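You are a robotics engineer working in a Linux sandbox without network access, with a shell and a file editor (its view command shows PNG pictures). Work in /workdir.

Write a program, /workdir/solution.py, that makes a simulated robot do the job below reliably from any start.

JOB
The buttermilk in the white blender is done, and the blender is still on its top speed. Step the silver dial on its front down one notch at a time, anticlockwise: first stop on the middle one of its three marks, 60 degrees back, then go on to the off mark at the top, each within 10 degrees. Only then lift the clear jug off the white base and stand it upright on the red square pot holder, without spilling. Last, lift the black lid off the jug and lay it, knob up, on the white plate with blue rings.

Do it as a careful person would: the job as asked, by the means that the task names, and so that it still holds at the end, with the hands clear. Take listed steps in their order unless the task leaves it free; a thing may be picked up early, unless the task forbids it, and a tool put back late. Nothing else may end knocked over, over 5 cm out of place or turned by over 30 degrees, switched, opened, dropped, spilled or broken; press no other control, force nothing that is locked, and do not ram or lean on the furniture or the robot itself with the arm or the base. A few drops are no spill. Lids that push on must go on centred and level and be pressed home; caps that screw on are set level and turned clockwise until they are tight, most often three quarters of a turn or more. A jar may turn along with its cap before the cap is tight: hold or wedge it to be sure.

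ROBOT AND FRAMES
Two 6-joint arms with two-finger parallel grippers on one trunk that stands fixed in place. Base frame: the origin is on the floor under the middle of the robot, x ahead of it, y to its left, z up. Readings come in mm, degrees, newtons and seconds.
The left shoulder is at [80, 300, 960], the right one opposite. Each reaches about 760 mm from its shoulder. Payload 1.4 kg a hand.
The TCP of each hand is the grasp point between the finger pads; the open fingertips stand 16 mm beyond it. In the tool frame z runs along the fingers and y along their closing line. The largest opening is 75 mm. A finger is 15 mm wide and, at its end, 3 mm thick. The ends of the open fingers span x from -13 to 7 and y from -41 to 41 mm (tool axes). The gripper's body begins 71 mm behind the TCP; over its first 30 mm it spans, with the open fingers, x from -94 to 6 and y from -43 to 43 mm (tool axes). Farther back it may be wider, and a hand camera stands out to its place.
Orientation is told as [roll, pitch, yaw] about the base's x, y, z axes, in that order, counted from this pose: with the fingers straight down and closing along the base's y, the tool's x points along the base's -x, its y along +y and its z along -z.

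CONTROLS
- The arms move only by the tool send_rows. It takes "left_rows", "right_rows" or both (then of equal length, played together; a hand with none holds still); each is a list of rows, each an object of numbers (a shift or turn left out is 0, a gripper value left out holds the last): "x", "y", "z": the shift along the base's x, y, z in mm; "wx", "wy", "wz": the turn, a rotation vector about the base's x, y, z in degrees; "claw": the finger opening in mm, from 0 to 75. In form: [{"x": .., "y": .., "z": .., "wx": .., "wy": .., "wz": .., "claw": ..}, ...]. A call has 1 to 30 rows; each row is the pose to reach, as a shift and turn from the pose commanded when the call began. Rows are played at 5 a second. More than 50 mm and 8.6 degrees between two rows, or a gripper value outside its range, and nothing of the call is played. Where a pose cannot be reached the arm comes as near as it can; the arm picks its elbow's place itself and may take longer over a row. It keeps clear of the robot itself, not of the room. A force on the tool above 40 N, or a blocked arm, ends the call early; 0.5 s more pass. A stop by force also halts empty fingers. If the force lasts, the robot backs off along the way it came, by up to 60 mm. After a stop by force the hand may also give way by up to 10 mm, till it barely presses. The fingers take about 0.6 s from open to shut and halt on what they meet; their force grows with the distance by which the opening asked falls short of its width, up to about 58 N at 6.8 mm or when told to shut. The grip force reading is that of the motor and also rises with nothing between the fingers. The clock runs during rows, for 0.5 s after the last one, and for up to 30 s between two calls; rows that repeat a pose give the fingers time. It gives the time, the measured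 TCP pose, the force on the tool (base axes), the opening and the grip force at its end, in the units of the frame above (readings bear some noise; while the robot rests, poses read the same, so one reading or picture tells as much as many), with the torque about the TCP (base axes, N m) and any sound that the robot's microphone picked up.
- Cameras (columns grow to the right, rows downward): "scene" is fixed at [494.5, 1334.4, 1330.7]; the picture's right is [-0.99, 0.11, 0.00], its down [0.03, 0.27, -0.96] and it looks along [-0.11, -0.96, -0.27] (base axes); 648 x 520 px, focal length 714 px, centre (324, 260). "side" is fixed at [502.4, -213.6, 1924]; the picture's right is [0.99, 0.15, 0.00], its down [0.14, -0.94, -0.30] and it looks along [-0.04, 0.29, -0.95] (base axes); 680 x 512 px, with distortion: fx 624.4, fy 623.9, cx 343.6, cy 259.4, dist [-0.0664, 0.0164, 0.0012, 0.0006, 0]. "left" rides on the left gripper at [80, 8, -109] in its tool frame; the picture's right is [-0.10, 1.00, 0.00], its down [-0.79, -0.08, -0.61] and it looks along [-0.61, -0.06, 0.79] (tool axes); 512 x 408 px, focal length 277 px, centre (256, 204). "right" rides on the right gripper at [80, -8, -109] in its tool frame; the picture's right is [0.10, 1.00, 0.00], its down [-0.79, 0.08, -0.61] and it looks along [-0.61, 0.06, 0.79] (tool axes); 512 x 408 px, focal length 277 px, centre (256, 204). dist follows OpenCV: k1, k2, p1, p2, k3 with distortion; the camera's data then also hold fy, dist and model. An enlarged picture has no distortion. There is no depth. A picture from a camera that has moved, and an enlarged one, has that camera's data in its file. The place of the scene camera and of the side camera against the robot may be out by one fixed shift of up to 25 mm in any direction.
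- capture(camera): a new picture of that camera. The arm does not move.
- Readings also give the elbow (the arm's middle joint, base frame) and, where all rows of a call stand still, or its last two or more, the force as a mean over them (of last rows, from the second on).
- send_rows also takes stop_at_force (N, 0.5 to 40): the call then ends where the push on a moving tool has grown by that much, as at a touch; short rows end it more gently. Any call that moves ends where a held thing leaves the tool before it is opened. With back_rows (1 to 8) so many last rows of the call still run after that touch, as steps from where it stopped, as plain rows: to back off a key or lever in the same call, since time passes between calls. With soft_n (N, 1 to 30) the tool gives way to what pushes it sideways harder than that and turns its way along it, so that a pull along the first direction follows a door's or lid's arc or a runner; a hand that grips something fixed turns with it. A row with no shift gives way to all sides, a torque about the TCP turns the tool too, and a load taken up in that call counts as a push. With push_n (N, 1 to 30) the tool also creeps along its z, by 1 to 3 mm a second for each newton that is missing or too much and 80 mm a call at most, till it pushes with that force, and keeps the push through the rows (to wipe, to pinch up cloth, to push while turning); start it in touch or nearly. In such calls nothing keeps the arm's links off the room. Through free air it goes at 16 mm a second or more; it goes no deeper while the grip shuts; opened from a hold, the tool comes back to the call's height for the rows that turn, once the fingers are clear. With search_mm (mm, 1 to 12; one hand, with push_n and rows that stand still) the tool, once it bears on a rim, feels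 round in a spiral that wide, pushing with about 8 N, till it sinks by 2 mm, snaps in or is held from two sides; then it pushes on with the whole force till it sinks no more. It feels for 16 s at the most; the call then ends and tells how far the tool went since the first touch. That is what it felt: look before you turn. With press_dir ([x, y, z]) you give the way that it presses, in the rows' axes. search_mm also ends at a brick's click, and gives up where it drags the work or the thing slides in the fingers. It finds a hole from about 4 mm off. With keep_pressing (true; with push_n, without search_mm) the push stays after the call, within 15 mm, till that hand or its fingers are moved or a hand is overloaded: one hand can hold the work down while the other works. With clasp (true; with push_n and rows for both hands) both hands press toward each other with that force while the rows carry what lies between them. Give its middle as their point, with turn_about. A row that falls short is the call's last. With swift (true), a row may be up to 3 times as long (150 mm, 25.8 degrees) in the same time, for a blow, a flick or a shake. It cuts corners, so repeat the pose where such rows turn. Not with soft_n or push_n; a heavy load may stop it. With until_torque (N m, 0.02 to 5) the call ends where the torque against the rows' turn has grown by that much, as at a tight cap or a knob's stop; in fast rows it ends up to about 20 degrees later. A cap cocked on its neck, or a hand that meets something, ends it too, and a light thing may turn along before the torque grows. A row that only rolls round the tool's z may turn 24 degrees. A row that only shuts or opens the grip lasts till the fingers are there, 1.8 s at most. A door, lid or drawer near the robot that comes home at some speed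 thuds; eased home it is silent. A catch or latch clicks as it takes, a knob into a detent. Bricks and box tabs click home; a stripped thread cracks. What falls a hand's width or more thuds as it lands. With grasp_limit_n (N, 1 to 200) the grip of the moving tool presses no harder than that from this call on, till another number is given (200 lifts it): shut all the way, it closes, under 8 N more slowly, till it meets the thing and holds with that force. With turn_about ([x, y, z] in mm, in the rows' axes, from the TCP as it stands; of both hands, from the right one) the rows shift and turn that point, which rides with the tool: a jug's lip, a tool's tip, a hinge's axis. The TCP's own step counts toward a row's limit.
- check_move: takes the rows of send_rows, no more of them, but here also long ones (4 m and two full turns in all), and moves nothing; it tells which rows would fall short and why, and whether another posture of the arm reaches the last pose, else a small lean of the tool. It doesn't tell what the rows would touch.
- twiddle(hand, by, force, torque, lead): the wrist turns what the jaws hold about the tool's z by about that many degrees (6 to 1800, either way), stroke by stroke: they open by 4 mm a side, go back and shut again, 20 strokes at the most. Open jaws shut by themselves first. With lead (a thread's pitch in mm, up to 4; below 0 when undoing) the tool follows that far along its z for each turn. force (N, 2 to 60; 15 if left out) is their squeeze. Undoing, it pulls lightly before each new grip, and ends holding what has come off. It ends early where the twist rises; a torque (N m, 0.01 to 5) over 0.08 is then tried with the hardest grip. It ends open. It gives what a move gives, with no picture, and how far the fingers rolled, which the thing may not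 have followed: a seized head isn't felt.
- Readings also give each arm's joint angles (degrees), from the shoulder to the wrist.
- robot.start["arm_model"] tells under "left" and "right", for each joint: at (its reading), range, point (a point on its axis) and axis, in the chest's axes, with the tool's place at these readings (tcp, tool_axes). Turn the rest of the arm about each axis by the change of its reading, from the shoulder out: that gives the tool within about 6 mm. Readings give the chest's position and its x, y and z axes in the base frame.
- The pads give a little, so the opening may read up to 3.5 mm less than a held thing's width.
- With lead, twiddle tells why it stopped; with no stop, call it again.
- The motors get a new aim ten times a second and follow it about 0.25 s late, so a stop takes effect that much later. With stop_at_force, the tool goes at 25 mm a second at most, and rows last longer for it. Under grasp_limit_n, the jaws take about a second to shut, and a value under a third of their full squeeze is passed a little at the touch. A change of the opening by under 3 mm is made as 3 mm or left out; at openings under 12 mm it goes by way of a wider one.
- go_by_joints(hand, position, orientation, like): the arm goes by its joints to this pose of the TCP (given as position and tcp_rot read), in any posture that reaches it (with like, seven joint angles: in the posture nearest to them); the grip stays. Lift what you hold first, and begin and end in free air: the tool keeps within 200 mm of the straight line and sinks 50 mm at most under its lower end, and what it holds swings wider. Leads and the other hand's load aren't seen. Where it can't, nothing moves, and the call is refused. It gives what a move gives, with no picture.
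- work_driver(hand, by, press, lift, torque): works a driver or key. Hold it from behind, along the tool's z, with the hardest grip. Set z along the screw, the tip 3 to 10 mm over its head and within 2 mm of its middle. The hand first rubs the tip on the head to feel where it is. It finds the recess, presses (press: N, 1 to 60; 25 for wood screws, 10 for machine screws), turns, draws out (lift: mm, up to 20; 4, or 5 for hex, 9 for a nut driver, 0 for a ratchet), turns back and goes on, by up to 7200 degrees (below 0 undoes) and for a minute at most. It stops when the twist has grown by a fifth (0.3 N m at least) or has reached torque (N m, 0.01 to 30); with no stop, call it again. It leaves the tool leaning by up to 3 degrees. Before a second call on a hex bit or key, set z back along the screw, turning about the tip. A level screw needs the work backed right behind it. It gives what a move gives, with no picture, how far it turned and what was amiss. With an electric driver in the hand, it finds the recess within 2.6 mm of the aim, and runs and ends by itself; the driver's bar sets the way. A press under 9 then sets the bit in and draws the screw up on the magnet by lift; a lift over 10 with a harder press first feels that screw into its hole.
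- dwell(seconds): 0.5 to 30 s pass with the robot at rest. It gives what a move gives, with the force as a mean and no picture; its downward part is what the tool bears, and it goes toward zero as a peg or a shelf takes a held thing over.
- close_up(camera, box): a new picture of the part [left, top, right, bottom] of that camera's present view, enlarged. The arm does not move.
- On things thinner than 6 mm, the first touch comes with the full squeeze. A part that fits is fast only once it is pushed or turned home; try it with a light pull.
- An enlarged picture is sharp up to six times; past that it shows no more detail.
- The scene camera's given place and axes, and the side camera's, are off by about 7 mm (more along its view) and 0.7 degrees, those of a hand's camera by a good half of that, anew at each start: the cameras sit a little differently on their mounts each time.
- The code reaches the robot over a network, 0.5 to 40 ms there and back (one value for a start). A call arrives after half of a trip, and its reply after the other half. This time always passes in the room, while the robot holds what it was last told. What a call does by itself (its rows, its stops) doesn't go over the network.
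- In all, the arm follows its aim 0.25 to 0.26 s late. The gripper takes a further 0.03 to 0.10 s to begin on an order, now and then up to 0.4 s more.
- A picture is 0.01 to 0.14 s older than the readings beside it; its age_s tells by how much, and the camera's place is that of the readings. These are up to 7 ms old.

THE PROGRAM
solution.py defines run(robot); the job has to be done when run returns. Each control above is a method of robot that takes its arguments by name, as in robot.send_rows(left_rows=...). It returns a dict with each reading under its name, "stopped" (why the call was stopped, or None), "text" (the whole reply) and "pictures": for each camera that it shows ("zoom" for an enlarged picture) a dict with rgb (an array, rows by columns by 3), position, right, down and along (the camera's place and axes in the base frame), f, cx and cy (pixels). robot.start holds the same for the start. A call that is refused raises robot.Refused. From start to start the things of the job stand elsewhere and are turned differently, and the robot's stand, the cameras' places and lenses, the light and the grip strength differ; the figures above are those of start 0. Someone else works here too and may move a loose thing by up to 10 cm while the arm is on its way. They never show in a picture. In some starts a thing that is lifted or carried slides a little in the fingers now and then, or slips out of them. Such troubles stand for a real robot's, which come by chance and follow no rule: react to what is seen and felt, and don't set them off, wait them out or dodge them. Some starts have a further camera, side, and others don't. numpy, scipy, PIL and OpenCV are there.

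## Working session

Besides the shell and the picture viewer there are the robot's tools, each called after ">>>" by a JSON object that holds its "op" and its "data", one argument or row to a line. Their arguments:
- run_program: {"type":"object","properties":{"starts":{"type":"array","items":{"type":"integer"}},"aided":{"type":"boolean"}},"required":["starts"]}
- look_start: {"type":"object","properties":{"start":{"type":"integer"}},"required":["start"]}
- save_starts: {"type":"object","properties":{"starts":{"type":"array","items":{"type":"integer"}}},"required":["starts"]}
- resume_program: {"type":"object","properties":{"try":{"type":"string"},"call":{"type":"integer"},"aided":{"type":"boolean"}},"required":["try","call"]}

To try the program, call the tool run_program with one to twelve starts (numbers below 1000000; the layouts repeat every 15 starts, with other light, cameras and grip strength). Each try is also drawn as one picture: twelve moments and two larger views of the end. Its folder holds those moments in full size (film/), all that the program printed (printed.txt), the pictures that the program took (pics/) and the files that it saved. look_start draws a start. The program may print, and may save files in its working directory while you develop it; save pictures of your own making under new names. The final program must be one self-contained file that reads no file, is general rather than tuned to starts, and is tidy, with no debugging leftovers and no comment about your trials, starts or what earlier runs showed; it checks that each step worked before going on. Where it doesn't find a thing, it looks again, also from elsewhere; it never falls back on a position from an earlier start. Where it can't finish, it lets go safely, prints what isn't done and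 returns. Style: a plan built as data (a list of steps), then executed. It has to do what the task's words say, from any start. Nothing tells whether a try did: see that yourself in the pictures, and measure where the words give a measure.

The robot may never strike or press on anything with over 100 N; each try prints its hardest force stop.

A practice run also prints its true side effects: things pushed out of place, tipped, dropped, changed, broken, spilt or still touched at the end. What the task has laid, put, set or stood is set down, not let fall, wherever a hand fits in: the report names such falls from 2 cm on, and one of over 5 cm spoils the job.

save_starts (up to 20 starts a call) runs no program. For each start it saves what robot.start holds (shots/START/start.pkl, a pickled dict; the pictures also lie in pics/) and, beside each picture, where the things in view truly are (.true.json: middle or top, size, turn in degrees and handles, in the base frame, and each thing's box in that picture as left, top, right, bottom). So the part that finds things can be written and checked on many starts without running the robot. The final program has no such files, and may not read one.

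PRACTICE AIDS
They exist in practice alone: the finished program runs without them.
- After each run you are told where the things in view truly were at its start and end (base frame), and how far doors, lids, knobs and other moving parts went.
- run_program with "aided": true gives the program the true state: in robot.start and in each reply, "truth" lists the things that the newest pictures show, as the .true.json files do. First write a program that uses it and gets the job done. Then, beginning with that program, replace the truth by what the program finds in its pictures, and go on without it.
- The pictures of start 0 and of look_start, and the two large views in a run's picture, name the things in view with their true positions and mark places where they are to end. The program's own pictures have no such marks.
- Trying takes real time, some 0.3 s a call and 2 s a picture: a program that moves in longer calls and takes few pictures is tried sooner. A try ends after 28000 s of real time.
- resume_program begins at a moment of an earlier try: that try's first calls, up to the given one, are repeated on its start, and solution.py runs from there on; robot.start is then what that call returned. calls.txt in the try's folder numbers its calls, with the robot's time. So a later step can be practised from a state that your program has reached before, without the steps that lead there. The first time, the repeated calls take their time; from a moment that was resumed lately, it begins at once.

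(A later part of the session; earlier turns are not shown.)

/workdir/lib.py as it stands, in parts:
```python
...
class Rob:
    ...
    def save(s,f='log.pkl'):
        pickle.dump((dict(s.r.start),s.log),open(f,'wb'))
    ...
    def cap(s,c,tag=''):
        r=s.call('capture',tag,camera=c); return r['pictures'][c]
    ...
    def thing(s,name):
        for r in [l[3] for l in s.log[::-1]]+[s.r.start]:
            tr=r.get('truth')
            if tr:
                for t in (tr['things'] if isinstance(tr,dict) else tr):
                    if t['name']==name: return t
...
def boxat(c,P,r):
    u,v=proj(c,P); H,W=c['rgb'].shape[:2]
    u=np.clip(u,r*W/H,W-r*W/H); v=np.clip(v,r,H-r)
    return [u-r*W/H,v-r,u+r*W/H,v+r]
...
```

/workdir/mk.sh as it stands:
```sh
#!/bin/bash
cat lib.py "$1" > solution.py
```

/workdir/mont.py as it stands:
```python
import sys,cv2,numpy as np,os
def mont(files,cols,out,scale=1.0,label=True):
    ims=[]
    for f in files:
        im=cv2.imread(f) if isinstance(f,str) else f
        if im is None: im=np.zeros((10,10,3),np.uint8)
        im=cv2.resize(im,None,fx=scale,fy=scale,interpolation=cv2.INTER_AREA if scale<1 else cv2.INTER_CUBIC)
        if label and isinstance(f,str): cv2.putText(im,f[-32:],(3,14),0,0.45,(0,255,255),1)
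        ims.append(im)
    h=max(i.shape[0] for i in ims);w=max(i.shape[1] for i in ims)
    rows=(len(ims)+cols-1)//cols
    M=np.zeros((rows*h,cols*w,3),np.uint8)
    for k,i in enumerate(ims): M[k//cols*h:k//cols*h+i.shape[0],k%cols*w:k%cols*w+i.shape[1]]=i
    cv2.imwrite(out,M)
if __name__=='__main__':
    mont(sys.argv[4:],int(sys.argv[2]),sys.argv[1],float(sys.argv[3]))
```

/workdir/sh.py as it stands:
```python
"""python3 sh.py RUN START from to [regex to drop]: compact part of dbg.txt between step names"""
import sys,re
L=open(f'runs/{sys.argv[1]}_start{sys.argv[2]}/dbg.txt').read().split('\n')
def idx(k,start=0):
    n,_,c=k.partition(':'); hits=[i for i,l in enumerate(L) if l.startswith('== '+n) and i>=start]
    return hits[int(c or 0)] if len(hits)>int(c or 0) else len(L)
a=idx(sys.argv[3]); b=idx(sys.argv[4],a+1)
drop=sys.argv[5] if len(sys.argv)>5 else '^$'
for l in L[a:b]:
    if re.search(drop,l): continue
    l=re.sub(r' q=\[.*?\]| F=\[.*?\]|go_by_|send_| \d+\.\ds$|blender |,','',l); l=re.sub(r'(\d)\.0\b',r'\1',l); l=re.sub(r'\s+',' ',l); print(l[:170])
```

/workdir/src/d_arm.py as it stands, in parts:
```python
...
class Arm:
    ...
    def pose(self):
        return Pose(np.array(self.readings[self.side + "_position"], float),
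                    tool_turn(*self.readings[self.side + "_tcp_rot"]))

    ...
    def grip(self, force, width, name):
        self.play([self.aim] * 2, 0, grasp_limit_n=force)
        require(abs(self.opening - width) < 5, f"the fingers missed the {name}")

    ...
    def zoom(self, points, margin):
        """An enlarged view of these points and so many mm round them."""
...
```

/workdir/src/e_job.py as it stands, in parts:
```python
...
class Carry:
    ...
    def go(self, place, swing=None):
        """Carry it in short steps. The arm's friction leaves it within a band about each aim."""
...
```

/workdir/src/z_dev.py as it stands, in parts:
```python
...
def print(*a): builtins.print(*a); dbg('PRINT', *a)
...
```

>>> {"op": "run_program", "data": {
  "starts": [20,21,22,23,32,34],
  "aided": true
}}

```text
start 20: the program ran to its end; ended at 178 s after 174 calls; force stops 0; side effects: none; picture: runs/019_start20/film.png
truly, at the start (base frame, mm): mixer grinder speed dial middle [627.0, -60.0, 885.0], turned to 120.0 degrees (shut 0.0, open 120.0); blender jug middle [720.0, -85.0, 1053.0], turned -90.0 degrees; pot holder middle [530.0, 100.0, 806.0], turned -90.0 degrees; blender lid middle [720.0, -60.0, 1162.0], turned -90.0 degrees; dinner plate middle [370.0, 422.0, 812.0], turned 5.0 degrees; tongs middle [565.0, 425.0, 815.0], turned -87.0 degrees; chilli middle [500.0, -100.0, 810.0], turned -80.0 degrees; chilli middle [535.0, -100.0, 810.0], turned -88.0 degrees; chilli middle [570.0, -100.0, 810.0], turned -96.0 degrees; dish cloth middle [353.0, -3.0, 801.0], its own corners [[274.0, 82.0, 801.0], [269.0, -77.0, 801.0], [428.0, -84.0, 801.0], [433.0, 75.0, 801.0]], 100% lying open; oil spoon middle [615.0, 500.0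, 807.0], turned 82.0 degrees; wooden spatula middle [737.0, 506.0, 869.0], turned -178.0 degrees; oil jar middle [772.0, 437.0, 874.0], turned -72.0 degrees; lid middle [772.0, 437.0, 940.0], turned -72.0 degrees; mixer grinder middle [720.0, -60.0, 875.0], turned -90.0 degrees; kitchen scale tare button middle [744.0, 90.0, 819.0], slid to -0.0 (shut 0.0, open 2.0)
truly, at the end (base frame, mm): mixer grinder speed dial middle [627.0, -60.0, 885.0], turned to 0.0 degrees (shut 0.0, open 120.0); blender jug middle [525.0, 92.0, 913.0], turned -70.0 degrees; pot holder middle [535.0, 104.0, 806.0], turned -90.0 degrees; blender lid middle [381.0, 439.0, 824.0], turned -18.0 degrees; dinner plate middle [370.0, 422.0, 812.0], turned 5.0 degrees; tongs middle [565.0, 425.0, 815.0], turned -87.0 degrees; chilli middle [500.0, -100.0, 810.0], turned -80.0 degrees; chilli middle [535.0, -100.0, 810.0], turned -88.0 degrees; chilli middle [570.0, -100.0, 810.0], turned -96.0 degrees; dish cloth middle [353.0, -3.0, 801.0], its own corners [[274.0, 82.0, 801.0], [269.0, -77.0, 801.0], [428.0, -84.0, 801.0], [433.0, 75.0, 801.0]], 100% lying open
truly, parts that move: mixer grinder speed dial turns from 0 (shut) to 120 (open) degrees: 120 at the start, -0 to 120 on the way, 0 at the end; kitchen scale tare button slides from 0 (shut) to 2 (open) mm: -0 at the start, -0 to -0 on the way, -0 at the end; second right drawers drawer slides from 0 (shut) to 475 (open) mm: 0 at the start, 0 to 0 on the way, 0 at the end; mixer grinder drive turns from 0 (shut) to 180 (open) degrees: 111982 at the start, 111982 to 111982 on the way, 111982 at the end; right burner knob turns from 0 (shut) to 170 (open) degrees: 0 at the start, 0 to 0 on the way, 0 at the end
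Done.

start 21: the program ran to its end; ended at 177 s after 173 calls; force stops 0; side effects: none; picture: runs/019_start21/film.png
truly, at the start (base frame, mm): mixer grinder speed dial middle [577.0, -60.0, 885.0], turned to 120.0 degrees (shut 0.0, open 120.0); blender jug middle [670.0, -85.0, 1053.0], turned -90.0 degrees; pot holder middle [512.0, 119.0, 806.0], turned 0.0 degrees; blender lid middle [670.0, -60.0, 1162.0], turned -90.0 degrees; dinner plate middle [331.0, 369.0, 812.0], turned 0.0 degrees; tongs middle [515.0, 425.0, 815.0], turned -87.0 degrees; chilli middle [450.0, -100.0, 810.0], turned -80.0 degrees; chilli middle [485.0, -100.0, 810.0], turned -88.0 degrees; chilli middle [520.0, -100.0, 810.0], turned -96.0 degrees; oil spoon middle [565.0, 500.0, 807.0], turned 82.0 degrees; top right drawers drawer middle [441.0, 50.0, 688.0], slid to 0.0 (shut 0.0, open 475.0); dish cloth middle [303.0, -3.0, 801.0], its own corners [[224.0, 82.0, 801.0], [219.0, -77.0, 801.0], [378.0, -84.0, 801.0], [383.0, 75.0, 801.0]], 100% lying open; oil jar middle [722.0, 437.0, 874.0], turned -72.0 degrees; wooden spatula middle [687.0, 506.0, 869.0], turned -178.0 degrees; lid middle [722.0, 437.0, 940.0], turned -72.0 degrees; mixer grinder middle [670.0, -60.0, 875.0], turned -90.0 degrees
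truly, at the end (base frame, mm): mixer grinder speed dial middle [577.0, -60.0, 885.0], turned to 0.2 degrees (shut 0.0, open 120.0); blender jug middle [513.0, 99.0, 913.0], turned -75.0 degrees; pot holder middle [519.0, 126.0, 806.0], turned 1.0 degrees; blender lid middle [341.0, 380.0, 823.0], turned -51.0 degrees; dinner plate middle [331.0, 369.0, 812.0], turned 0.0 degrees; tongs middle [515.0, 425.0, 815.0], turned -87.0 degrees; chilli middle [450.0, -100.0, 810.0], turned -80.0 degrees; chilli middle [485.0, -100.0, 810.0], turned -88.0 degrees; chilli middle [520.0, -100.0, 810.0], turned -96.0 degrees; oil spoon middle [565.0, 500.0, 807.0], turned 82.0 degrees; lid middle [722.0, 437.0, 940.0], turned -72.0 degrees; dish cloth middle [303.0, -3.0, 801.0], its own corners [[224.0, 82.0, 801.0], [219.0, -77.0, 801.0], [378.0, -84.0, 801.0], [383.0, 75.0, 801.0]], 100% lying open; mixer grinder drive middle [670.0, -60.0, 946.0], turned to 113479.9 degrees (shut 0.0, open 180.0)
truly, parts that move: mixer grinder speed dial turns from 0 (shut) to 120 (open) degrees: 120 at the start, 0.2 to 120 on the way, 0.2 at the end; top right drawers drawer slides from 0 (shut) to 475 (open) mm: 0 at the start, 0 to 0 on the way, 0 at the end; kitchen scale tare button slides from 0 (shut) to 2 (open) mm: -0 at the start, -0 to -0 on the way, -0 at the end; mixer grinder drive turns from 0 (shut) to 180 (open) degrees: 113480 at the start, 113480 to 113480 on the way, 113480 at the end
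Done.

start 22: the program ran to its end; ended at 203 s after 175 calls; force stops 0; side effects: mixer lid was dropped, not set down; blender lid was let fall 21 cm into its place; picture: runs/019_start22/film.png
truly, at the start (base frame, mm): mixer grinder speed dial middle [577.0, -60.0, 885.0], turned to 120.0 degrees (shut 0.0, open 120.0); blender jug middle [670.0, -85.0, 1053.0], turned -90.0 degrees; pot holder middle [547.0, 127.0, 806.0], turned 177.0 degrees; blender lid middle [670.0, -60.0, 1162.0], turned -90.0 degrees; dinner plate middle [310.0, 386.0, 812.0], turned 102.0 degrees; tongs middle [515.0, 425.0, 815.0], turned -87.0 degrees; chilli middle [450.0, -100.0, 810.0], turned -80.0 degrees; chilli middle [485.0, -100.0, 810.0], turned -88.0 degrees; chilli middle [520.0, -100.0, 810.0], turned -96.0 degrees; oil spoon middle [565.0, 500.0, 807.0], turned 82.0 degrees; dish cloth middle [303.0, -3.0, 801.0], its own corners [[224.0, 82.0, 801.0], [219.0, -77.0, 801.0], [378.0, -84.0, 801.0], [383.0, 75.0, 801.0]], 100% lying open; oil jar middle [722.0, 437.0, 874.0], turned -72.0 degrees; lid middle [722.0, 437.0, 940.0], turned -72.0 degrees; wooden spatula middle [687.0, 506.0, 869.0], turned -178.0 degrees; mixer grinder middle [670.0, -60.0, 875.0], turned -90.0 degrees; kitchen scale tare button middle [694.0, 90.0, 819.0], slid to -0.0 (shut 0.0, open 2.0)
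truly, at the end (base frame, mm): mixer grinder speed dial middle [577.0, -60.0, 885.0], turned to 0.0 degrees (shut 0.0, open 120.0); blender jug middle [544.0, 125.0, 913.0], turned -95.0 degrees; pot holder middle [551.0, 130.0, 806.0], turned 177.0 degrees; blender lid middle [371.0, 323.0, 837.0], turned -91.0 degrees; dinner plate middle [310.0, 386.0, 812.0], turned 102.0 degrees; tongs middle [515.0, 425.0, 815.0], turned -87.0 degrees; chilli middle [450.0, -100.0, 810.0], turned -80.0 degrees; chilli middle [485.0, -100.0, 810.0], turned -88.0 degrees; chilli middle [520.0, -100.0, 810.0], turned -96.0 degrees; oil spoon middle [565.0, 500.0, 807.0], turned 82.0 degrees; lid middle [722.0, 437.0, 940.0], turned -72.0 degrees; dish cloth middle [303.0, -3.0, 801.0], its own corners [[224.0, 82.0, 801.0], [219.0, -77.0, 801.0], [378.0, -84.0, 801.0], [383.0, 75.0, 801.0]], 100% lying open
truly, parts that move: mixer grinder speed dial turns from 0 (shut) to 120 (open) degrees: 120 at the start, 0 to 120 on the way, 0 at the end; kitchen scale tare button slides from 0 (shut) to 2 (open) mm: -0 at the start, -0 to -0 on the way, -0 at the end; mixer grinder drive turns from 0 (shut) to 180 (open) degrees: 115990 at the start, 115990 to 115990 on the way, 115990 at the end; spice rack drawer slides from 0 (shut) to 70 (open) mm: 0 at the start, 0 to 0 on the way, 0 at the end
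Trouble: the left arm stopped: stopped in row 3 (left hand): the held thing left the tool; the commanded pose is now the measured one.
Trouble: the lid is not where it was expected.
Trouble: the lid is not where it was expected.
Not done: lay the lid on the plate; take the hands clear.

start 23: the program ran to its end; ended at 178 s after 174 calls; force stops 0; side effects: none; picture: runs/019_start23/film.png
truly, at the start (base frame, mm): mixer grinder speed dial middle [577.0, -10.0, 885.0], turned to 120.0 degrees (shut 0.0, open 120.0); blender jug middle [670.0, -35.0, 1053.0], turned -90.0 degrees; pot holder middle [480.0, 150.0, 806.0], turned -90.0 degrees; blender lid middle [670.0, -10.0, 1162.0], turned -90.0 degrees; dinner plate middle [300.0, 396.0, 812.0], turned 1.0 degrees; tongs middle [515.0, 475.0, 815.0], turned -87.0 degrees; chilli middle [450.0, -50.0, 810.0], turned -80.0 degrees; chilli middle [485.0, -50.0, 810.0], turned -88.0 degrees; dish cloth middle [303.0, 47.0, 801.0], its own corners [[224.0, 132.0, 801.0], [219.0, -27.0, 801.0], [378.0, -34.0, 801.0], [383.0, 125.0, 801.0]], 100% lying open; top right drawers drawer middle [441.0, 100.0, 688.0], slid to 0.0 (shut 0.0, open 475.0); chilli middle [520.0, -50.0, 810.0], turned -96.0 degrees; cinnamon jar middle [685.0, 355.0, 923.0], turned 180.0 degrees; lid middle [685.0, 355.0, 957.0], turned 180.0 degrees; oil spoon middle [565.0, 550.0, 807.0], turned 82.0 degrees; paprika jar middle [690.0, 355.0, 1045.0], turned 180.0 degrees; kitchen scale tare button middle [694.0, 140.0, 819.0], slid to -0.0 (shut 0.0, open 2.0)
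truly, at the end (base frame, mm): mixer grinder speed dial middle [577.0, -10.0, 885.0], turned to 0.2 degrees (shut 0.0, open 120.0); blender jug middle [480.0, 152.0, 913.0], turned -67.0 degrees; pot holder middle [487.0, 157.0, 806.0], turned -89.0 degrees; blender lid middle [308.0, 413.0, 823.0], turned 1.0 degrees; dinner plate middle [300.0, 396.0, 812.0], turned 0.0 degrees; lid middle [690.0, 355.0, 1079.0], turned 180.0 degrees; paprika jar middle [690.0, 355.0, 1045.0], turned 180.0 degrees; lid middle [685.0, 355.0, 957.0], turned 180.0 degrees; tongs middle [515.0, 475.0, 815.0], turned -87.0 degrees; cinnamon jar middle [685.0, 355.0, 923.0], turned 180.0 degrees; dish cloth middle [303.0, 47.0, 801.0], its own corners [[224.0, 132.0, 801.0], [219.0, -27.0, 801.0], [378.0, -34.0, 801.0], [383.0, 125.0, 801.0]], 100% lying open; chilli middle [450.0, -50.0, 810.0], turned -80.0 degrees; chilli middle [485.0, -50.0, 810.0], turned -88.0 degrees; chilli middle [520.0, -50.0, 810.0], turned -96.0 degrees; lid middle [780.0, 355.0, 1079.0], turned -180.0 degrees; lid middle [722.0, 487.0, 940.0], turned -72.0 degrees
truly, parts that move: mixer grinder speed dial turns from 0 (shut) to 120 (open) degrees: 120 at the start, 0.2 to 120 on the way, 0.2 at the end; top right drawers drawer slides from 0 (shut) to 475 (open) mm: 0 at the start, 0 to 0 on the way, 0 at the end; kitchen scale tare button slides from 0 (shut) to 2 (open) mm: -0 at the start, -0 to -0 on the way, -0 at the end; second right drawers drawer slides from 0 (shut) to 475 (open) mm: 0 at the start, 0 to 0 on the way, 0 at the end; mixer grinder drive turns from 0 (shut) to 180 (open) degrees: 108970 at the start, 108970 to 108970 on the way, 108970 at the end
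Done.

start 32: the program ran to its end; ended at 172 s after 168 calls; force stops 0; side effects: none; picture: runs/019_start32/film.png
truly, at the start (base frame, mm): mixer grinder speed dial middle [627.0, -60.0, 885.0], turned to 120.0 degrees (shut 0.0, open 120.0); blender jug middle [720.0, -85.0, 1053.0], turned -90.0 degrees; pot holder middle [620.0, 142.0, 806.0], turned 92.0 degrees; blender lid middle [720.0, -60.0, 1162.0], turned -90.0 degrees; dinner plate middle [384.0, 348.0, 812.0], turned 89.0 degrees; tongs middle [565.0, 425.0, 815.0], turned -87.0 degrees; chilli middle [500.0, -100.0, 810.0], turned -80.0 degrees; chilli middle [535.0, -100.0, 810.0], turned -88.0 degrees; chilli middle [570.0, -100.0, 810.0], turned -96.0 degrees; dish cloth middle [353.0, -3.0, 801.0], its own corners [[274.0, 82.0, 801.0], [269.0, -77.0, 801.0], [428.0, -84.0, 801.0], [433.0, 75.0, 801.0]], 100% lying open; oil spoon middle [615.0, 500.0, 807.0], turned 82.0 degrees; top right drawers drawer middle [491.0, 50.0, 688.0], slid to 0.0 (shut 0.0, open 475.0); cinnamon jar middle [735.0, 305.0, 923.0], turned 180.0 degrees; lid middle [735.0, 305.0, 957.0], turned 180.0 degrees; paprika jar middle [740.0, 305.0, 1045.0], turned 180.0 degrees; lid middle [740.0, 305.0, 1079.0], turned 180.0 degrees
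truly, at the end (base frame, mm): mixer grinder speed dial middle [627.0, -60.0, 885.0], turned to 0.0 degrees (shut 0.0, open 120.0); blender jug middle [629.0, 125.0, 912.0], turned -84.0 degrees; pot holder middle [621.0, 144.0, 806.0], turned 92.0 degrees; blender lid middle [389.0, 361.0, 823.0], turned -27.0 degrees; dinner plate middle [384.0, 348.0, 812.0], turned 89.0 degrees; tongs middle [565.0, 425.0, 815.0], turned -87.0 degrees; chilli middle [500.0, -100.0, 810.0], turned -80.0 degrees; lid middle [740.0, 305.0, 1079.0], turned 180.0 degrees; paprika jar middle [740.0, 305.0, 1045.0], turned 180.0 degrees; chilli middle [535.0, -100.0, 810.0], turned -88.0 degrees; lid middle [735.0, 305.0, 957.0], turned 180.0 degrees; chilli middle [570.0, -100.0, 810.0], turned -96.0 degrees; dish cloth middle [353.0, -3.0, 801.0], its own corners [[274.0, 82.0, 801.0], [269.0, -77.0, 801.0], [428.0, -84.0, 801.0], [433.0, 75.0, 801.0]], 100% lying open; cinnamon jar middle [735.0, 305.0, 923.0], turned 180.0 degrees
truly, parts that move: mixer grinder speed dial turns from 0 (shut) to 120 (open) degrees: 120 at the start, 0 to 120 on the way, 0 at the end; top right drawers drawer slides from 0 (shut) to 475 (open) mm: 0 at the start, 0 to 0 on the way, 0 at the end; kitchen scale tare button slides from 0 (shut) to 2 (open) mm: -0 at the start, -0 to -0 on the way, -0 at the end; mixer grinder drive turns from 0 (shut) to 180 (open) degrees: 114322 at the start, 114322 to 114322 on the way, 114322 at the end
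Done.

start 34: the program ran to its end; ended at 170 s after 168 calls; force stops 0; side effects: none; picture: runs/019_start34/film.png
truly, at the start (base frame, mm): mixer grinder speed dial middle [627.0, -110.0, 885.0], turned to 120.0 degrees (shut 0.0, open 120.0); blender jug middle [720.0, -135.0, 1053.0], turned -90.0 degrees; pot holder middle [530.0, 21.0, 806.0], turned 170.0 degrees; blender lid middle [720.0, -110.0, 1162.0], turned -90.0 degrees; dinner plate middle [390.0, 260.0, 812.0], turned -90.0 degrees; chilli middle [500.0, -150.0, 810.0], turned -80.0 degrees; tongs middle [565.0, 375.0, 815.0], turned -87.0 degrees; chilli middle [535.0, -150.0, 810.0], turned -88.0 degrees; chilli middle [570.0, -150.0, 810.0], turned -96.0 degrees; dish cloth middle [353.0, -53.0, 801.0], its own corners [[274.0, 32.0, 801.0], [269.0, -127.0, 801.0], [428.0, -134.0, 801.0], [433.0, 25.0, 801.0]], 100% lying open; oil spoon middle [615.0, 450.0, 807.0], turned 82.0 degrees; chutney bowl middle [500.0, 650.0, 820.0], turned -90.0 degrees; mixer grinder middle [720.0, -110.0, 875.0], turned -90.0 degrees; wooden spatula middle [737.0, 456.0, 869.0], turned -178.0 degrees; lid middle [772.0, 387.0, 940.0], turned -72.0 degrees; steel oil bowl middle [738.0, 484.0, 831.0], turned -90.0 degrees
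truly, at the end (base frame, mm): mixer grinder speed dial middle [627.0, -110.0, 885.0], turned to 0.0 degrees (shut 0.0, open 120.0); blender jug middle [537.0, 21.0, 913.0], turned -73.0 degrees; pot holder middle [533.0, 23.0, 806.0], turned 170.0 degrees; blender lid middle [399.0, 269.0, 823.0], turned -53.0 degrees; dinner plate middle [390.0, 260.0, 812.0], turned -90.0 degrees; chilli middle [500.0, -150.0, 810.0], turned -80.0 degrees; tongs middle [565.0, 375.0, 815.0], turned -87.0 degrees; chilli middle [535.0, -150.0, 810.0], turned -88.0 degrees; dish cloth middle [353.0, -53.0, 801.0], its own corners [[274.0, 32.0, 801.0], [269.0, -127.0, 801.0], [428.0, -134.0, 801.0], [433.0, 25.0, 801.0]], 100% lying open; chilli middle [570.0, -150.0, 810.0], turned -96.0 degrees; oil spoon middle [615.0, 450.0, 807.0], turned 82.0 degrees
truly, parts that move: mixer grinder speed dial turns from 0 (shut) to 120 (open) degrees: 120 at the start, 0 to 120 on the way, 0 at the end; kitchen scale tare button slides from 0 (shut) to 2 (open) mm: -0 at the start, -0 to -0 on the way, -0 at the end; top right drawers drawer slides from 0 (shut) to 475 (open) mm: 0 at the start, 0 to 0 on the way, 0 at the end; mixer grinder drive turns from 0 (shut) to 180 (open) degrees: 110569 at the start, 110569 to 110569 on the way, 110569 at the end; spice rack drawer slides from 0 (shut) to 70 (open) mm: 0 at the start, 0 to 0 on the way, 0 at the end
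Done.
```

```bash
cd /workdir && python3 sh.py 019 22 take_lid recover 'TRUE (jug|blender jug|pot|mixer|dinner)' | tail -32; python3 sh.py 019 22 take_jug set_down 'TRUE (blender lid|pot|mixer|dinner)|aim' | cut -c1-130
```

```text
== take_lid
[124] t=137.1 rows left p=[450 176.3 1145.7] r=[0.4 -45.6 -19] w=75 g=0.1
[125] t=137.1 capture left
 TRUE lid [551 154 1022] tilt 1 yaw -94 z [1000 1044] [[551 154 1036]]
 fit TIPS 1.00 at [ 445.6 177.4 1148.4] moved [-4.4 1.1 2.7] rot [-1.3 0.4 5.1]
 fit LID 0.87 at [ 555.1 146.5 1021.5] moved [11.6 0.7 -1.5] rot [-2.2 -2.4 -0. ]
[126] t=139.7 rows left p=[516.9 160.1 1087] r=[-1.8 -47.6 -16.4] w=75 g=0.1
[127] t=139.7 capture left
 TRUE lid [551 154 1022] tilt 1 yaw -94 z [1000 1044] [[551 154 1036]]
 fit LID 0.93 at [ 551.9 150.7 1017.8] moved [-3.2 4.2 -3.7] rot [-2. -2.1 -0. ]
[128] t=141.1 rows left p=[540.9 154.6 1068.7] r=[-2 -47 -16.1] w=75 g=0
[129] t=141.8 rows left p=[544.9 154.7 1070.8] r=[-2.2 -47.5 -16] w=75 g=0
[130] t=141.8 capture left
 TRUE lid [551 154 1022] tilt 1 yaw -94 z [1000 1044] [[551 154 1036]]
 fit LID 0.98 at [ 552. 151.4 1015.4] moved [ 0.1 0.7 -2.4] rot [-2. -2.3 0. ]
[131] t=143.3 rows left p=[546.5 154.3 1058.5] r=[-2.1 -47.2 -16] w=75 g=0
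[132] t=144 rows left p=[545.4 154.8 1058.5] r=[-2 -47.7 -15.8] w=75 g=0
[133] t=145 rows left p=[543.9 154.9 1059.1] r=[-1.8 -48 -16] w=75 g=0.1
[134] t=146.9 rows left p=[543.1 154.7 1059.4] r=[-1.8 -47.9 -16.1] w=49.8 g=25.9
== lift
[135] t=147.7 rows left p=[543.1 154.5 1059.3] r=[-1.9 -48 -16.1] w=49.8 g=25.9 foot=[ 552.1 151.1 1015.4]
 aim [ 552. 151.4 1015.4] lag [ 0.1 -0.3 -0.1]
[136] t=148.4 rows left p=[542.8 153.8 1059] r=[-1.9 -47.9 -16.2] w=49.8 g=25.8 foot=[ 551.7 150.4 1015. ]
 aim [ 552. 151.4 1015.4] lag [-0.3 -1. -0.4]
[137] t=149.4 rows left p=[543.7 155.2 1108.8] r=[-1.9 -48.9 -16.1] w=49.8 g=25.7 foot=[ 553.3 151.6 1065. ]
 aim [ 552. 151.4 1060.4] lag [1.3 0.2 4.6]
[138] t=151.1 rows left p=[429.3 276.3 1104.2] r=[-1.6 -48 -16] w=49.3 g=30.7 foot=[ 438.3 273.1 1060.3]
 aim [ 433.9 274.9 1058.2] lag [ 4.4 -1.7 2.1]
[139] t=153.4 rows left p=[363.3 343.6 1104.9] r=[-1.1 -49 -17.1] w=0 g=22 foot=[ 373.1 340.3 1061.1] STOPPED stopped in row 3 (left hand): the held thing left the tool; 
PRINT Trouble: the left arm stopped: stopped in row 3 (left hand): the held thing left the tool; the commanded pose is now the measured one.
== take_jug
[42] t=62.7 capture left
 TRUE jug [670 -85 1053] tilt 0 yaw -90 z [950 1155] [[670 -168 1077]]
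 fit TIPS 0.89 at [ 333.4 288.8 1054.8] moved [-3.6 2.2 3.2] rot [-0.6 0.3 5.3]
 fit BLENDER 0.84 at [683.7 -60.6 822.6] moved rot [ 0.8 -2.7 -0.9]
[43] t=69.4 rows right p=[516.9 -180.9 1072.4] r=[6.4 -70.4 -6.7] w=45.9 g=0
[44] t=69.4 capture right
 TRUE jug [670 -85 1053] tilt 0 yaw -90 z [950 1155] [[670 -168 1077]]
 fit HANDLED_JUG 0.95 at [676.7 -56.8 964.7] moved [9.6 2.9 7.3] rot [ 2.6 -1.4 -1.6]
[45] t=71.8 rows right p=[599.5 -166.4 1067.2] r=[35.8 -85.1 -36.7] w=45.9 g=0.1
[46] t=72.6 rows right p=[606.3 -168.8 1074.8] r=[44.9 -85.7 -46.4] w=45.9 g=0
[47] t=73.3 rows right p=[605.7 -169.1 1072.8] r=[38.7 -85.6 -40.4] w=45.9 g=0.1
[48] t=74.1 rows right p=[605.4 -168.7 1072.7] r=[38.7 -85.6 -40.5] w=45.9 g=0.1
[49] t=74.1 capture right
 TRUE jug [670 -85 1053] tilt 0 yaw -90 z [950 1155] [[670 -168 1077]]
 fit HANDLED_JUG 0.88 at [677.7 -53.6 963.4] moved [ 1. 3.2 -1.3] rot [ 2.5 -1.3 -1.2]
[50] t=76.1 rows right p=[674.9 -168.4 1071.7] r=[34.2 -85.7 -35.7] w=45.8 g=0
[51] t=76.8 rows right p=[677.4 -168.2 1072.3] r=[33.1 -85.6 -34.7] w=45.8 g=0
[52] t=77.8 rows right p=[677.5 -166.9 1072.1] r=[31.9 -85.5 -33.1] w=45.8 g=0.1
[53] t=79.2 rows right p=[677.4 -166.2 1072.1] r=[33.1 -85.5 -34] w=17 g=54.1
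== lift
[54] t=79.2 capture right
 TRUE jug [672 -86 1053] tilt 0 yaw -87 z [950 1155] [[676 -169 1077]]
 in hand 0.61 handle at [ 3.3 2.7 -1.2] turned [0.6 1.4 5.1]
[55] t=80.4 joints right p=[678.1 -168.7 1075.3] r=[46.9 -85.5 -48.1] w=16.8 g=54 foot=[680.4 -54.6 968.2]
[56] t=81.2 joints right p=[678.9 -168.2 1077.1] r=[62 -85 -62.8] w=16.8 g=54.4 foot=[681.9 -52. 972.3]
[57] t=81.2 capture right
 TRUE jug [672 -85 1053] tilt 1 yaw -87 z [949 1157] [[676 -168 1076]]
 in hand 0.62 handle at [ 3.4 3.6 -0.7] turned [-0.1 1.2 4.7]
[58] t=82.5 joints right p=[678.8 -168.7 1080.3] r=[46.1 -84.2 -47.1] w=16.8 g=53.9 foot=[679. -52.9 975.1]
[59] t=83.3 joints right p=[680.5 -168 1101.1] r=[45.7 -84.2 -46.6] w=16.8 g=53.7 foot=[680.4 -52.2 995.8]
[60] t=83.3 capture right
 TRUE jug [673 -85 1074] tilt 1 yaw -87 z [969 1179] [[679 -168 1098]]
 in hand 0.62 handle at [ 4. 3.2 -1.8] turned [-0.1 0.8 2.5]
[61] t=84.6 joints right p=[681.6 -167.9 1126.2] r=[47.5 -84.3 -48.4] w=16.8 g=54.3 foot=[ 681.9 -52. 1021. ]
[62] t=85.9 joints right p=[668 -149 1138.2] r=[56 -84.7 -57.9] w=16.8 g=53.4 foot=[ 672.1 -32.9 1033.4]
[63] t=85.9 capture right
 TRUE jug [663 -67 1112] tilt 0 yaw -88 z [1008 1215] [[666 -150 1136]]
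 in hand 0.54 handle at [1.4 2.1 0.8] turned [-2. 1. 5.1]
[64] t=87.2 joints right p=[651.7 -126.3 1133.5] r=[48.3 -84.2 -51] w=16.8 g=53.9 foot=[ 655.7 -10.3 1028.6]
[65] t=88 joints right p=[636.6 -106.7 1137.8] r=[49.4 -84.4 -53.2] w=16.8 g=53.9 foot=[ 643.2 9.1 1032.7]
[66] t=88 capture right
 TRUE jug [634 -24 1111] tilt 1 yaw -90 z [1007 1215] [[635 -107 1136]]
 in hand 0.51 handle at [ 2.7 1.7 -1.5] turned [-1. 0.2 3.5]
[67] t=89.2 joints right p=[620.6 -85.7 1137.9] r=[48.6 -84.2 -52.9] w=16.8 g=53.8 foot=[ 627.9 30.2 1033. ]
[68] t=90 joints right p=[605.5 -64.6 1138.9] r=[49.5 -84.4 -55.1] w=16.8 g=54.1 foot=[ 615.7 50.9 1033.8]
[69] t=90 capture right
 TRUE jug [606 19 1112] tilt 1 yaw -91 z [1008 1216] [[604 -64 1138]]
 in hand 0.67 handle at [ 7.7 6.1 -9.6] turned [-0.7 -4.5 4.7]
[70] t=91.1 joints right p=[588.6 -43.7 1138.1] r=[47.7 -84.3 -54.2] w=16.8 g=53.5 foot=[ 600.3 71.6 1032.9]
[71] t=91.9 joints right p=[571.5 -24.9 1138.7] r=[45 -84.2 -52.3] w=16.8 g=53.8 foot=[ 584.2 90.1 1033.3]
[72] t=91.9 capture right
 TRUE jug [574 59 1113] tilt 1 yaw -93 z [1008 1218] [[570 -24 1139]]
 in hand 0.61 handle at [ 3.8 3.2 -6. ] turned [ 0.1 -1.6 -0.4]
[73] t=93.1 joints right p=[553.1 -6.1 1151.6] r=[56.2 -84 -64.7] w=17 g=53.6 foot=[ 570. 110. 1048.]
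[74] t=93.9 joints right p=[537.1 13.6 1155.6] r=[58.4 -84 -67.8] w=17 g=53.6 foot=[ 556.2 129.6 1052.2]
[75] t=93.9 capture right
 TRUE jug [544 97 1132] tilt 1 yaw -95 z [1027 1236] [[536 15 1157]]
 in hand 0.74 handle at [ 3.1 5.4 -1.5] turned [-0.9 -1.6 0.3]
[76] t=95.1 joints right p=[522.1 34.2 1156.6] r=[57.3 -83.6 -67.8] w=17 g=54.3 foot=[ 542.9 150.4 1053.8]
```

View /workdir/runs/019_start22/film.png

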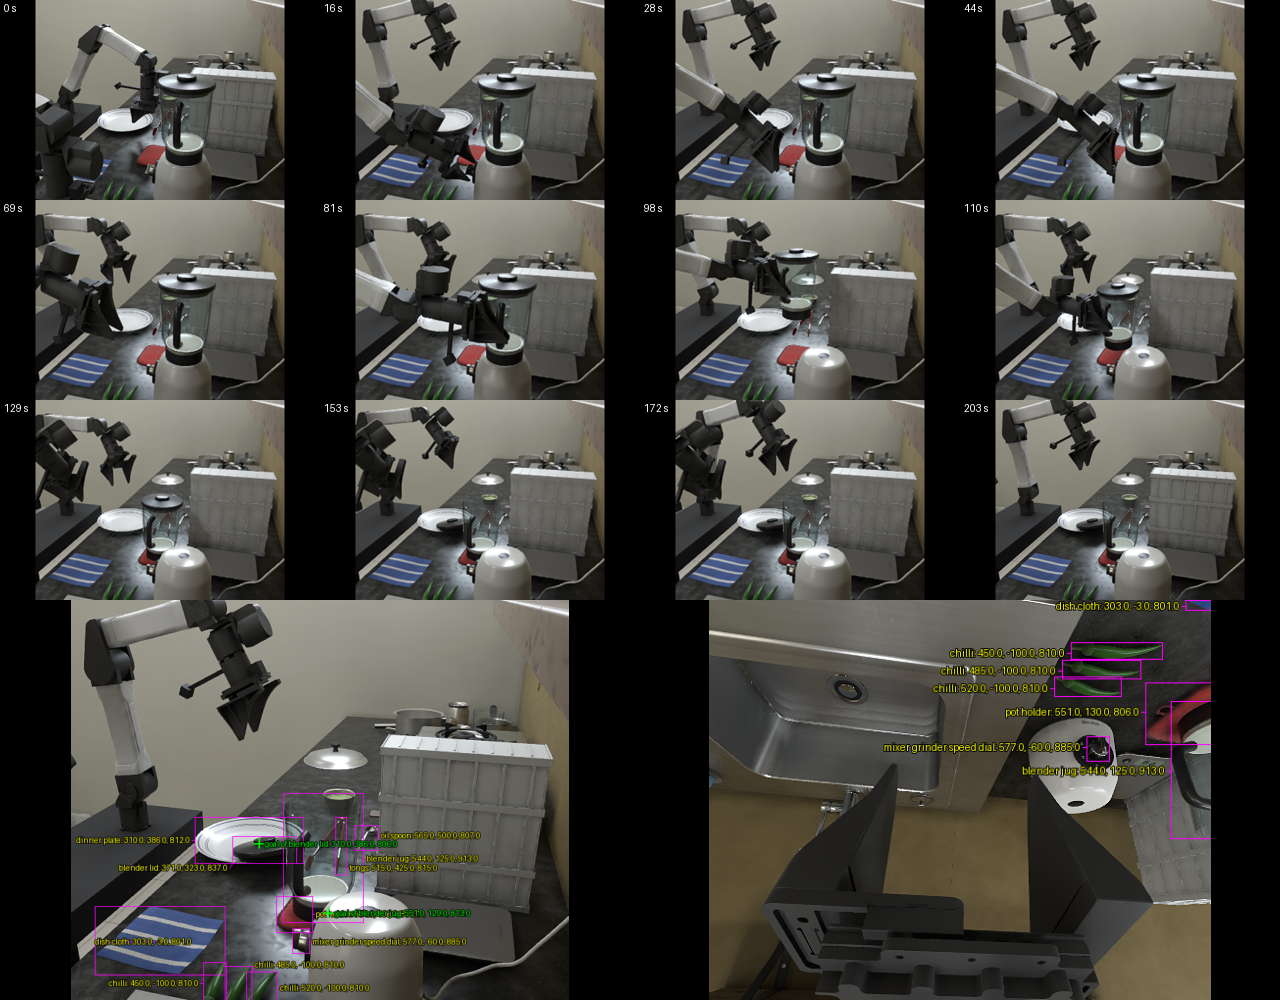

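```bash
cd /workdir && cat > e16.py <<'E'
def run(robot):
    b=Rob(robot); h='left'; b.show=lambda *a:None
    c=b.cap('scene'); t=b.thing('blender lid'); print(t)
    def snap(tag):
        p,R=b.pose(h); b.zoom('scene',boxat(c,p+[8,0,-12],45)); t=b.thing('blender lid')
        print(tag,b.last['clock'],p,b.last['left_grip_width'],b.last['left_finger_force'],'lid',t['centre'],t['tilt'],'rel',np.round(np.array(t['centre'])-p,1))
    snap('gripped'); b.cap('left')
    p,R=b.pose(h)
    b.go(h,p+[0,0,45],R); snap('up')
    for k in range(1,7):
        b.go(h,p+[-40*k,42*k,45],R); snap(f'step {k}')
    b.save()
E
./mk.sh e16.py
```

```text
(no output)
```

>>> {"op": "resume_program", "data": {
  "try": "019_start22",
  "call": 134,
  "aided": true
}}

```text
start 22: the program ran to its end; ended at 156 s after 17 calls; force stops 0; side effects: mixer lid was dropped, not set down; blender lid was let fall 23 cm into its place; picture: runs/020_start22/film.png
truly, at the start (base frame, mm): mixer grinder speed dial middle [577.0, -60.0, 885.0], turned to 120.0 degrees (shut 0.0, open 120.0); blender jug middle [670.0, -85.0, 1053.0], turned -90.0 degrees; pot holder middle [547.0, 127.0, 806.0], turned 177.0 degrees; blender lid middle [670.0, -60.0, 1162.0], turned -90.0 degrees; dinner plate middle [310.0, 386.0, 812.0], turned 102.0 degrees; tongs middle [515.0, 425.0, 815.0], turned -87.0 degrees; chilli middle [450.0, -100.0, 810.0], turned -80.0 degrees; chilli middle [485.0, -100.0, 810.0], turned -88.0 degrees; chilli middle [520.0, -100.0, 810.0], turned -96.0 degrees; oil spoon middle [565.0, 500.0, 807.0], turned 82.0 degrees; dish cloth middle [303.0, -3.0, 801.0], its own corners [[224.0, 82.0, 801.0], [219.0, -77.0, 801.0], [378.0, -84.0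, 801.0], [383.0, 75.0, 801.0]], 100% lying open; oil jar middle [722.0, 437.0, 874.0], turned -72.0 degrees; lid middle [722.0, 437.0, 940.0], turned -72.0 degrees; wooden spatula middle [687.0, 506.0, 869.0], turned -178.0 degrees; mixer grinder middle [670.0, -60.0, 875.0], turned -90.0 degrees; kitchen scale tare button middle [694.0, 90.0, 819.0], slid to -0.0 (shut 0.0, open 2.0)
truly, at the end (base frame, mm): mixer grinder speed dial middle [577.0, -60.0, 885.0], turned to 0.0 degrees (shut 0.0, open 120.0); blender jug middle [544.0, 125.0, 913.0], turned -95.0 degrees; pot holder middle [551.0, 130.0, 806.0], turned 177.0 degrees; blender lid middle [422.0, 190.0, 819.0], turned -77.0 degrees; dinner plate middle [310.0, 386.0, 812.0], turned 102.0 degrees; dish cloth middle [303.0, -3.0, 801.0], its own corners [[224.0, 82.0, 801.0], [219.0, -77.0, 801.0], [378.0, -84.0, 801.0], [383.0, 75.0, 801.0]], 100% lying open; chilli middle [450.0, -100.0, 810.0], turned -80.0 degrees; chilli middle [485.0, -100.0, 810.0], turned -88.0 degrees; tongs middle [515.0, 425.0, 815.0], turned -87.0 degrees; chilli middle [520.0, -100.0, 810.0], turned -96.0 degrees; mixer grinder drive middle [670.0, -60.0, 946.0], turned to 115990.3 degrees (shut 0.0, open 180.0); oil spoon middle [565.0, 500.0, 807.0], turned 82.0 degrees; mixer grinder middle [670.0, -60.0, 875.0], turned -90.0 degrees; chutney bowl middle [450.0, 700.0, 820.0], turned -90.0 degrees; lid middle [722.0, 437.0, 940.0], turned -72.0 degrees
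truly, parts that move: mixer grinder speed dial turns from 0 (shut) to 120 (open) degrees: 120 at the start, 0 to 120 on the way, 0 at the end; kitchen scale tare button slides from 0 (shut) to 2 (open) mm: -0 at the start, -0 to -0 on the way, -0 at the end; spice rack drawer slides from 0 (shut) to 70 (open) mm: 0 at the start, 0 to 0 on the way, 0 at the end; mixer grinder drive turns from 0 (shut) to 180 (open) degrees: 115990 at the start, 115990 to 115990 on the way, 115990 at the end
```

```bash
cd /workdir && cat runs/020_start22/dbg.txt | cut -c1-320; ls runs/020_start22/pics; python3 - <<'P'
import glob
from mont import mont
f=sorted(glob.glob('runs/020_start22/pics/*.png')); f=[x for x in f if 'zoom' in x or 'left' in x][:6]
mont(f,3,'v/a.png',.8)
P
```

```text
{'name': 'blender lid', 'centre': [551.0, 154.0, 1022.0], 'size': [148.0, 144.0, 39.0], 'yaw': -94.0, 'tilt': 1, 'foot_top_z': [1000.0, 1044.0], 'handles': [[551.0, 154.0, 1036.0]]}
gripped 146.9 [ 543.4  154.6 1059.2] 49.8 26.0 lid [551.0, 154.0, 1022.0] 1 rel [  7.6  -0.6 -37.2]
up 148.0 [ 538.   156.4 1106.9] 49.8 25.7 lid [546.0, 157.0, 1071.0] 1 rel [  8.    0.6 -35.9]
step 1 149.5 [ 500.5  197.  1100.4] 49.4 31.3 lid [506.0, 195.0, 1059.0] 3 rel [  5.5  -2.  -41.4]
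step 2 150.8 [ 462.8  239.9 1101.3] 49.3 30.1 lid [468.0, 237.0, 1055.0] 4 rel [  5.2  -2.9 -46.3]
STOPPED stopped in row 2 (left hand): the held thing left the tool; the commanded pose is now the measured one
step 3 153.0 [ 426.   280.2 1108.1] 2.1 0.0 lid [422.0, 190.0, 819.0] 0 rel [  -4.   -90.2 -289.1]
step 4 154.2 [ 385.2  322.1 1104.4] 0.0 41.4 lid [422.0, 190.0, 819.0] 0 rel [  36.8 -132.1 -285.4]
step 5 155.2 [ 346.4  365.8 1105.4] 0.0 41.7 lid [422.0, 190.0, 819.0] 0 rel [  75.6 -175.8 -286.4]
step 6 156.2 [ 302.4  407.  1102.4] 0.0 41.4 lid [422.0, 190.0, 819.0] 0 rel [ 119.6 -217.  -283.4]
159_scene.json
159_scene.png
160_zoom.json
160_zoom.png
161_left.json
161_left.png
163_zoom.json
163_zoom.png
165_zoom.json
165_zoom.png
167_zoom.json
167_zoom.png
169_zoom.json
169_zoom.png
171_zoom.json
171_zoom.png
174_zoom.json
174_zoom.png
176_zoom.json
176_zoom.png
```

View /workdir/v/a.png

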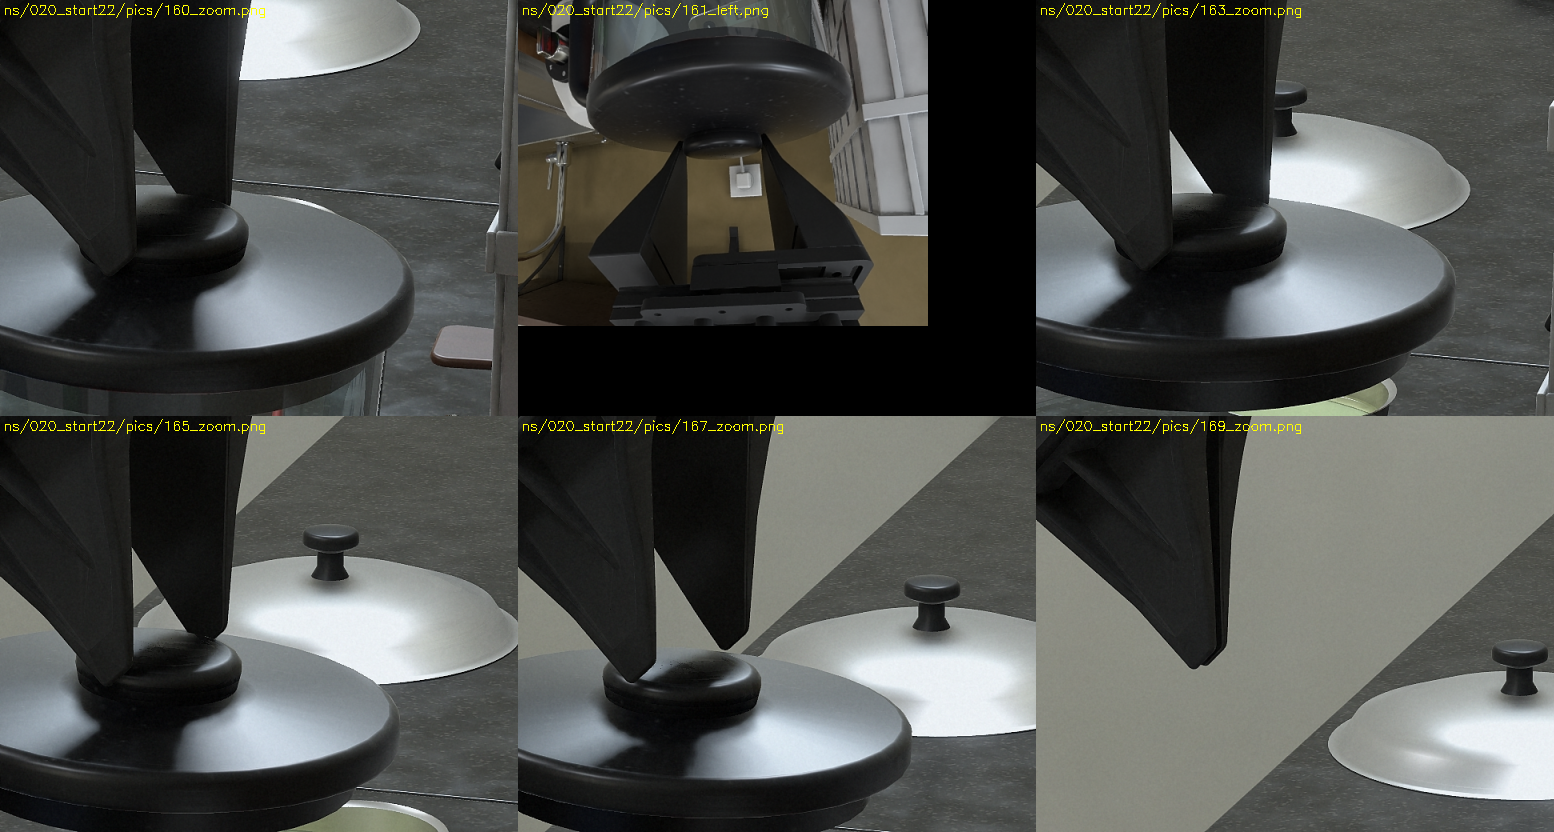

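```bash
cd /workdir && cat > e16.py <<'E'
def run(robot):
    b=Rob(robot); h='left'; b.show=lambda *a:None
    c=b.cap('scene')
    def snap(tag):
        p,R=b.pose(h); b.zoom('scene',boxat(c,p+[8,0,-12],45)); t=b.thing('blender lid')
        print(tag,b.last['clock'],p,b.last['left_grip_width'],b.last['left_finger_force'],'lid',t['centre'],t['tilt'],'rel',np.round(np.array(t['centre'])-p,1))
    b.grip(h,0,grasp_limit_n=200,hold=1)
    snap('gripped')
    p,R=b.pose(h)
    b.go(h,p+[0,0,45],R); snap('up')
    for k in range(1,7):
        b.go(h,p+[-40*k,42*k,45],R); snap(f'step {k}')
    for k in range(1,5):
        b.go(h,p+[-240,252,45-50*k],R); snap(f'down {k}')
    b.save()
E
./mk.sh e16.py
```

```text
(no output)
```

>>> {"op": "resume_program", "data": {
  "try": "019_start22",
  "call": 134,
  "aided": true
}}

```text
start 22: the program ran to its end; ended at 159 s after 25 calls; force stops 0; side effects: mixer lid is still touched; picture: runs/021_start22/film.png
truly, at the start (base frame, mm): mixer grinder speed dial middle [577.0, -60.0, 885.0], turned to 120.0 degrees (shut 0.0, open 120.0); blender jug middle [670.0, -85.0, 1053.0], turned -90.0 degrees; pot holder middle [547.0, 127.0, 806.0], turned 177.0 degrees; blender lid middle [670.0, -60.0, 1162.0], turned -90.0 degrees; dinner plate middle [310.0, 386.0, 812.0], turned 102.0 degrees; tongs middle [515.0, 425.0, 815.0], turned -87.0 degrees; chilli middle [450.0, -100.0, 810.0], turned -80.0 degrees; chilli middle [485.0, -100.0, 810.0], turned -88.0 degrees; chilli middle [520.0, -100.0, 810.0], turned -96.0 degrees; oil spoon middle [565.0, 500.0, 807.0], turned 82.0 degrees; dish cloth middle [303.0, -3.0, 801.0], its own corners [[224.0, 82.0, 801.0], [219.0, -77.0, 801.0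], [378.0, -84.0, 801.0], [383.0, 75.0, 801.0]], 100% lying open; oil jar middle [722.0, 437.0, 874.0], turned -72.0 degrees; lid middle [722.0, 437.0, 940.0], turned -72.0 degrees; wooden spatula middle [687.0, 506.0, 869.0], turned -178.0 degrees; mixer grinder middle [670.0, -60.0, 875.0], turned -90.0 degrees; kitchen scale tare button middle [694.0, 90.0, 819.0], slid to -0.0 (shut 0.0, open 2.0)
truly, at the end (base frame, mm): mixer grinder speed dial middle [577.0, -60.0, 885.0], turned to 0.0 degrees (shut 0.0, open 120.0); blender jug middle [544.0, 125.0, 913.0], turned -95.0 degrees; pot holder middle [551.0, 130.0, 806.0], turned 177.0 degrees; blender lid middle [312.0, 394.0, 877.0], turned -93.0 degrees; dinner plate middle [310.0, 386.0, 812.0], turned 102.0 degrees; tongs middle [515.0, 425.0, 815.0], turned -87.0 degrees; dish cloth middle [303.0, -3.0, 801.0], its own corners [[224.0, 82.0, 801.0], [219.0, -77.0, 801.0], [378.0, -84.0, 801.0], [383.0, 75.0, 801.0]], 100% lying open; oil spoon middle [565.0, 500.0, 807.0], turned 82.0 degrees; chilli middle [450.0, -100.0, 810.0], turned -80.0 degrees; chilli middle [485.0, -100.0, 810.0], turned -88.0 degrees; chutney bowl middle [450.0, 700.0, 820.0], turned -90.0 degrees; chilli middle [520.0, -100.0, 810.0], turned -96.0 degrees; mixer grinder drive middle [670.0, -60.0, 946.0], turned to 115990.3 degrees (shut 0.0, open 180.0); wooden spatula middle [687.0, 506.0, 869.0], turned -178.0 degrees; steel oil bowl middle [688.0, 534.0, 831.0], turned -90.0 degrees; oil jar middle [722.0, 437.0, 874.0], turned -72.0 degrees
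truly, parts that move: mixer grinder speed dial turns from 0 (shut) to 120 (open) degrees: 120 at the start, 0 to 120 on the way, 0 at the end; kitchen scale tare button slides from 0 (shut) to 2 (open) mm: -0 at the start, -0 to -0 on the way, -0 at the end; mixer grinder drive turns from 0 (shut) to 180 (open) degrees: 115990 at the start, 115990 to 115990 on the way, 115990 at the end
```

```bash
cd /workdir && cat runs/021_start22/dbg.txt | cut -c1-320
```

```text
gripped 147.9 [ 543.5  155.1 1059. ] 49.4 52.9 lid [551.0, 154.0, 1022.0] 1 rel [  7.5  -1.1 -37. ]
up 148.9 [ 539.7  156.  1106. ] 49.4 52.3 lid [547.0, 155.0, 1070.0] 1 rel [  7.3  -1.  -36. ]
step 1 149.9 [ 502.9  198.9 1100.7] 49.4 52.2 lid [509.0, 197.0, 1064.0] 2 rel [  6.1  -1.9 -36.7]
step 2 151.0 [ 462.5  239.  1101.3] 49.4 52.5 lid [469.0, 236.0, 1066.0] 3 rel [  6.5  -3.  -35.3]
step 3 152.0 [ 424.6  280.6 1105.4] 49.4 52.4 lid [431.0, 275.0, 1070.0] 3 rel [  6.4  -5.6 -35.4]
step 4 153.0 [ 384.9  323.8 1106.2] 49.4 52.6 lid [392.0, 317.0, 1072.0] 3 rel [  7.1  -6.8 -34.2]
step 5 154.0 [ 343.7  367.8 1107.7] 49.4 52.8 lid [351.0, 357.0, 1075.0] 4 rel [  7.3 -10.8 -32.7]
step 6 155.0 [ 302.1  408.7 1104.1] 49.4 52.3 lid [311.0, 395.0, 1073.0] 5 rel [  8.9 -13.7 -31.1]
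down 1 156.0 [ 302.2  409.1 1056.8] 49.4 51.9 lid [312.0, 395.0, 1026.0] 5 rel [  9.8 -14.1 -30.8]
down 2 157.0 [ 300.8  409.2 1005.8] 49.4 52.2 lid [311.0, 394.0, 975.0] 6 rel [ 10.2 -15.2 -30.8]
down 3 158.0 [301.  408.8 959.7] 49.4 52.1 lid [312.0, 395.0, 929.0] 5 rel [ 11.  -13.8 -30.7]
down 4 159.0 [301.2 408.4 907.8] 49.4 52.5 lid [312.0, 394.0, 877.0] 5 rel [ 10.8 -14.4 -30.8]
```

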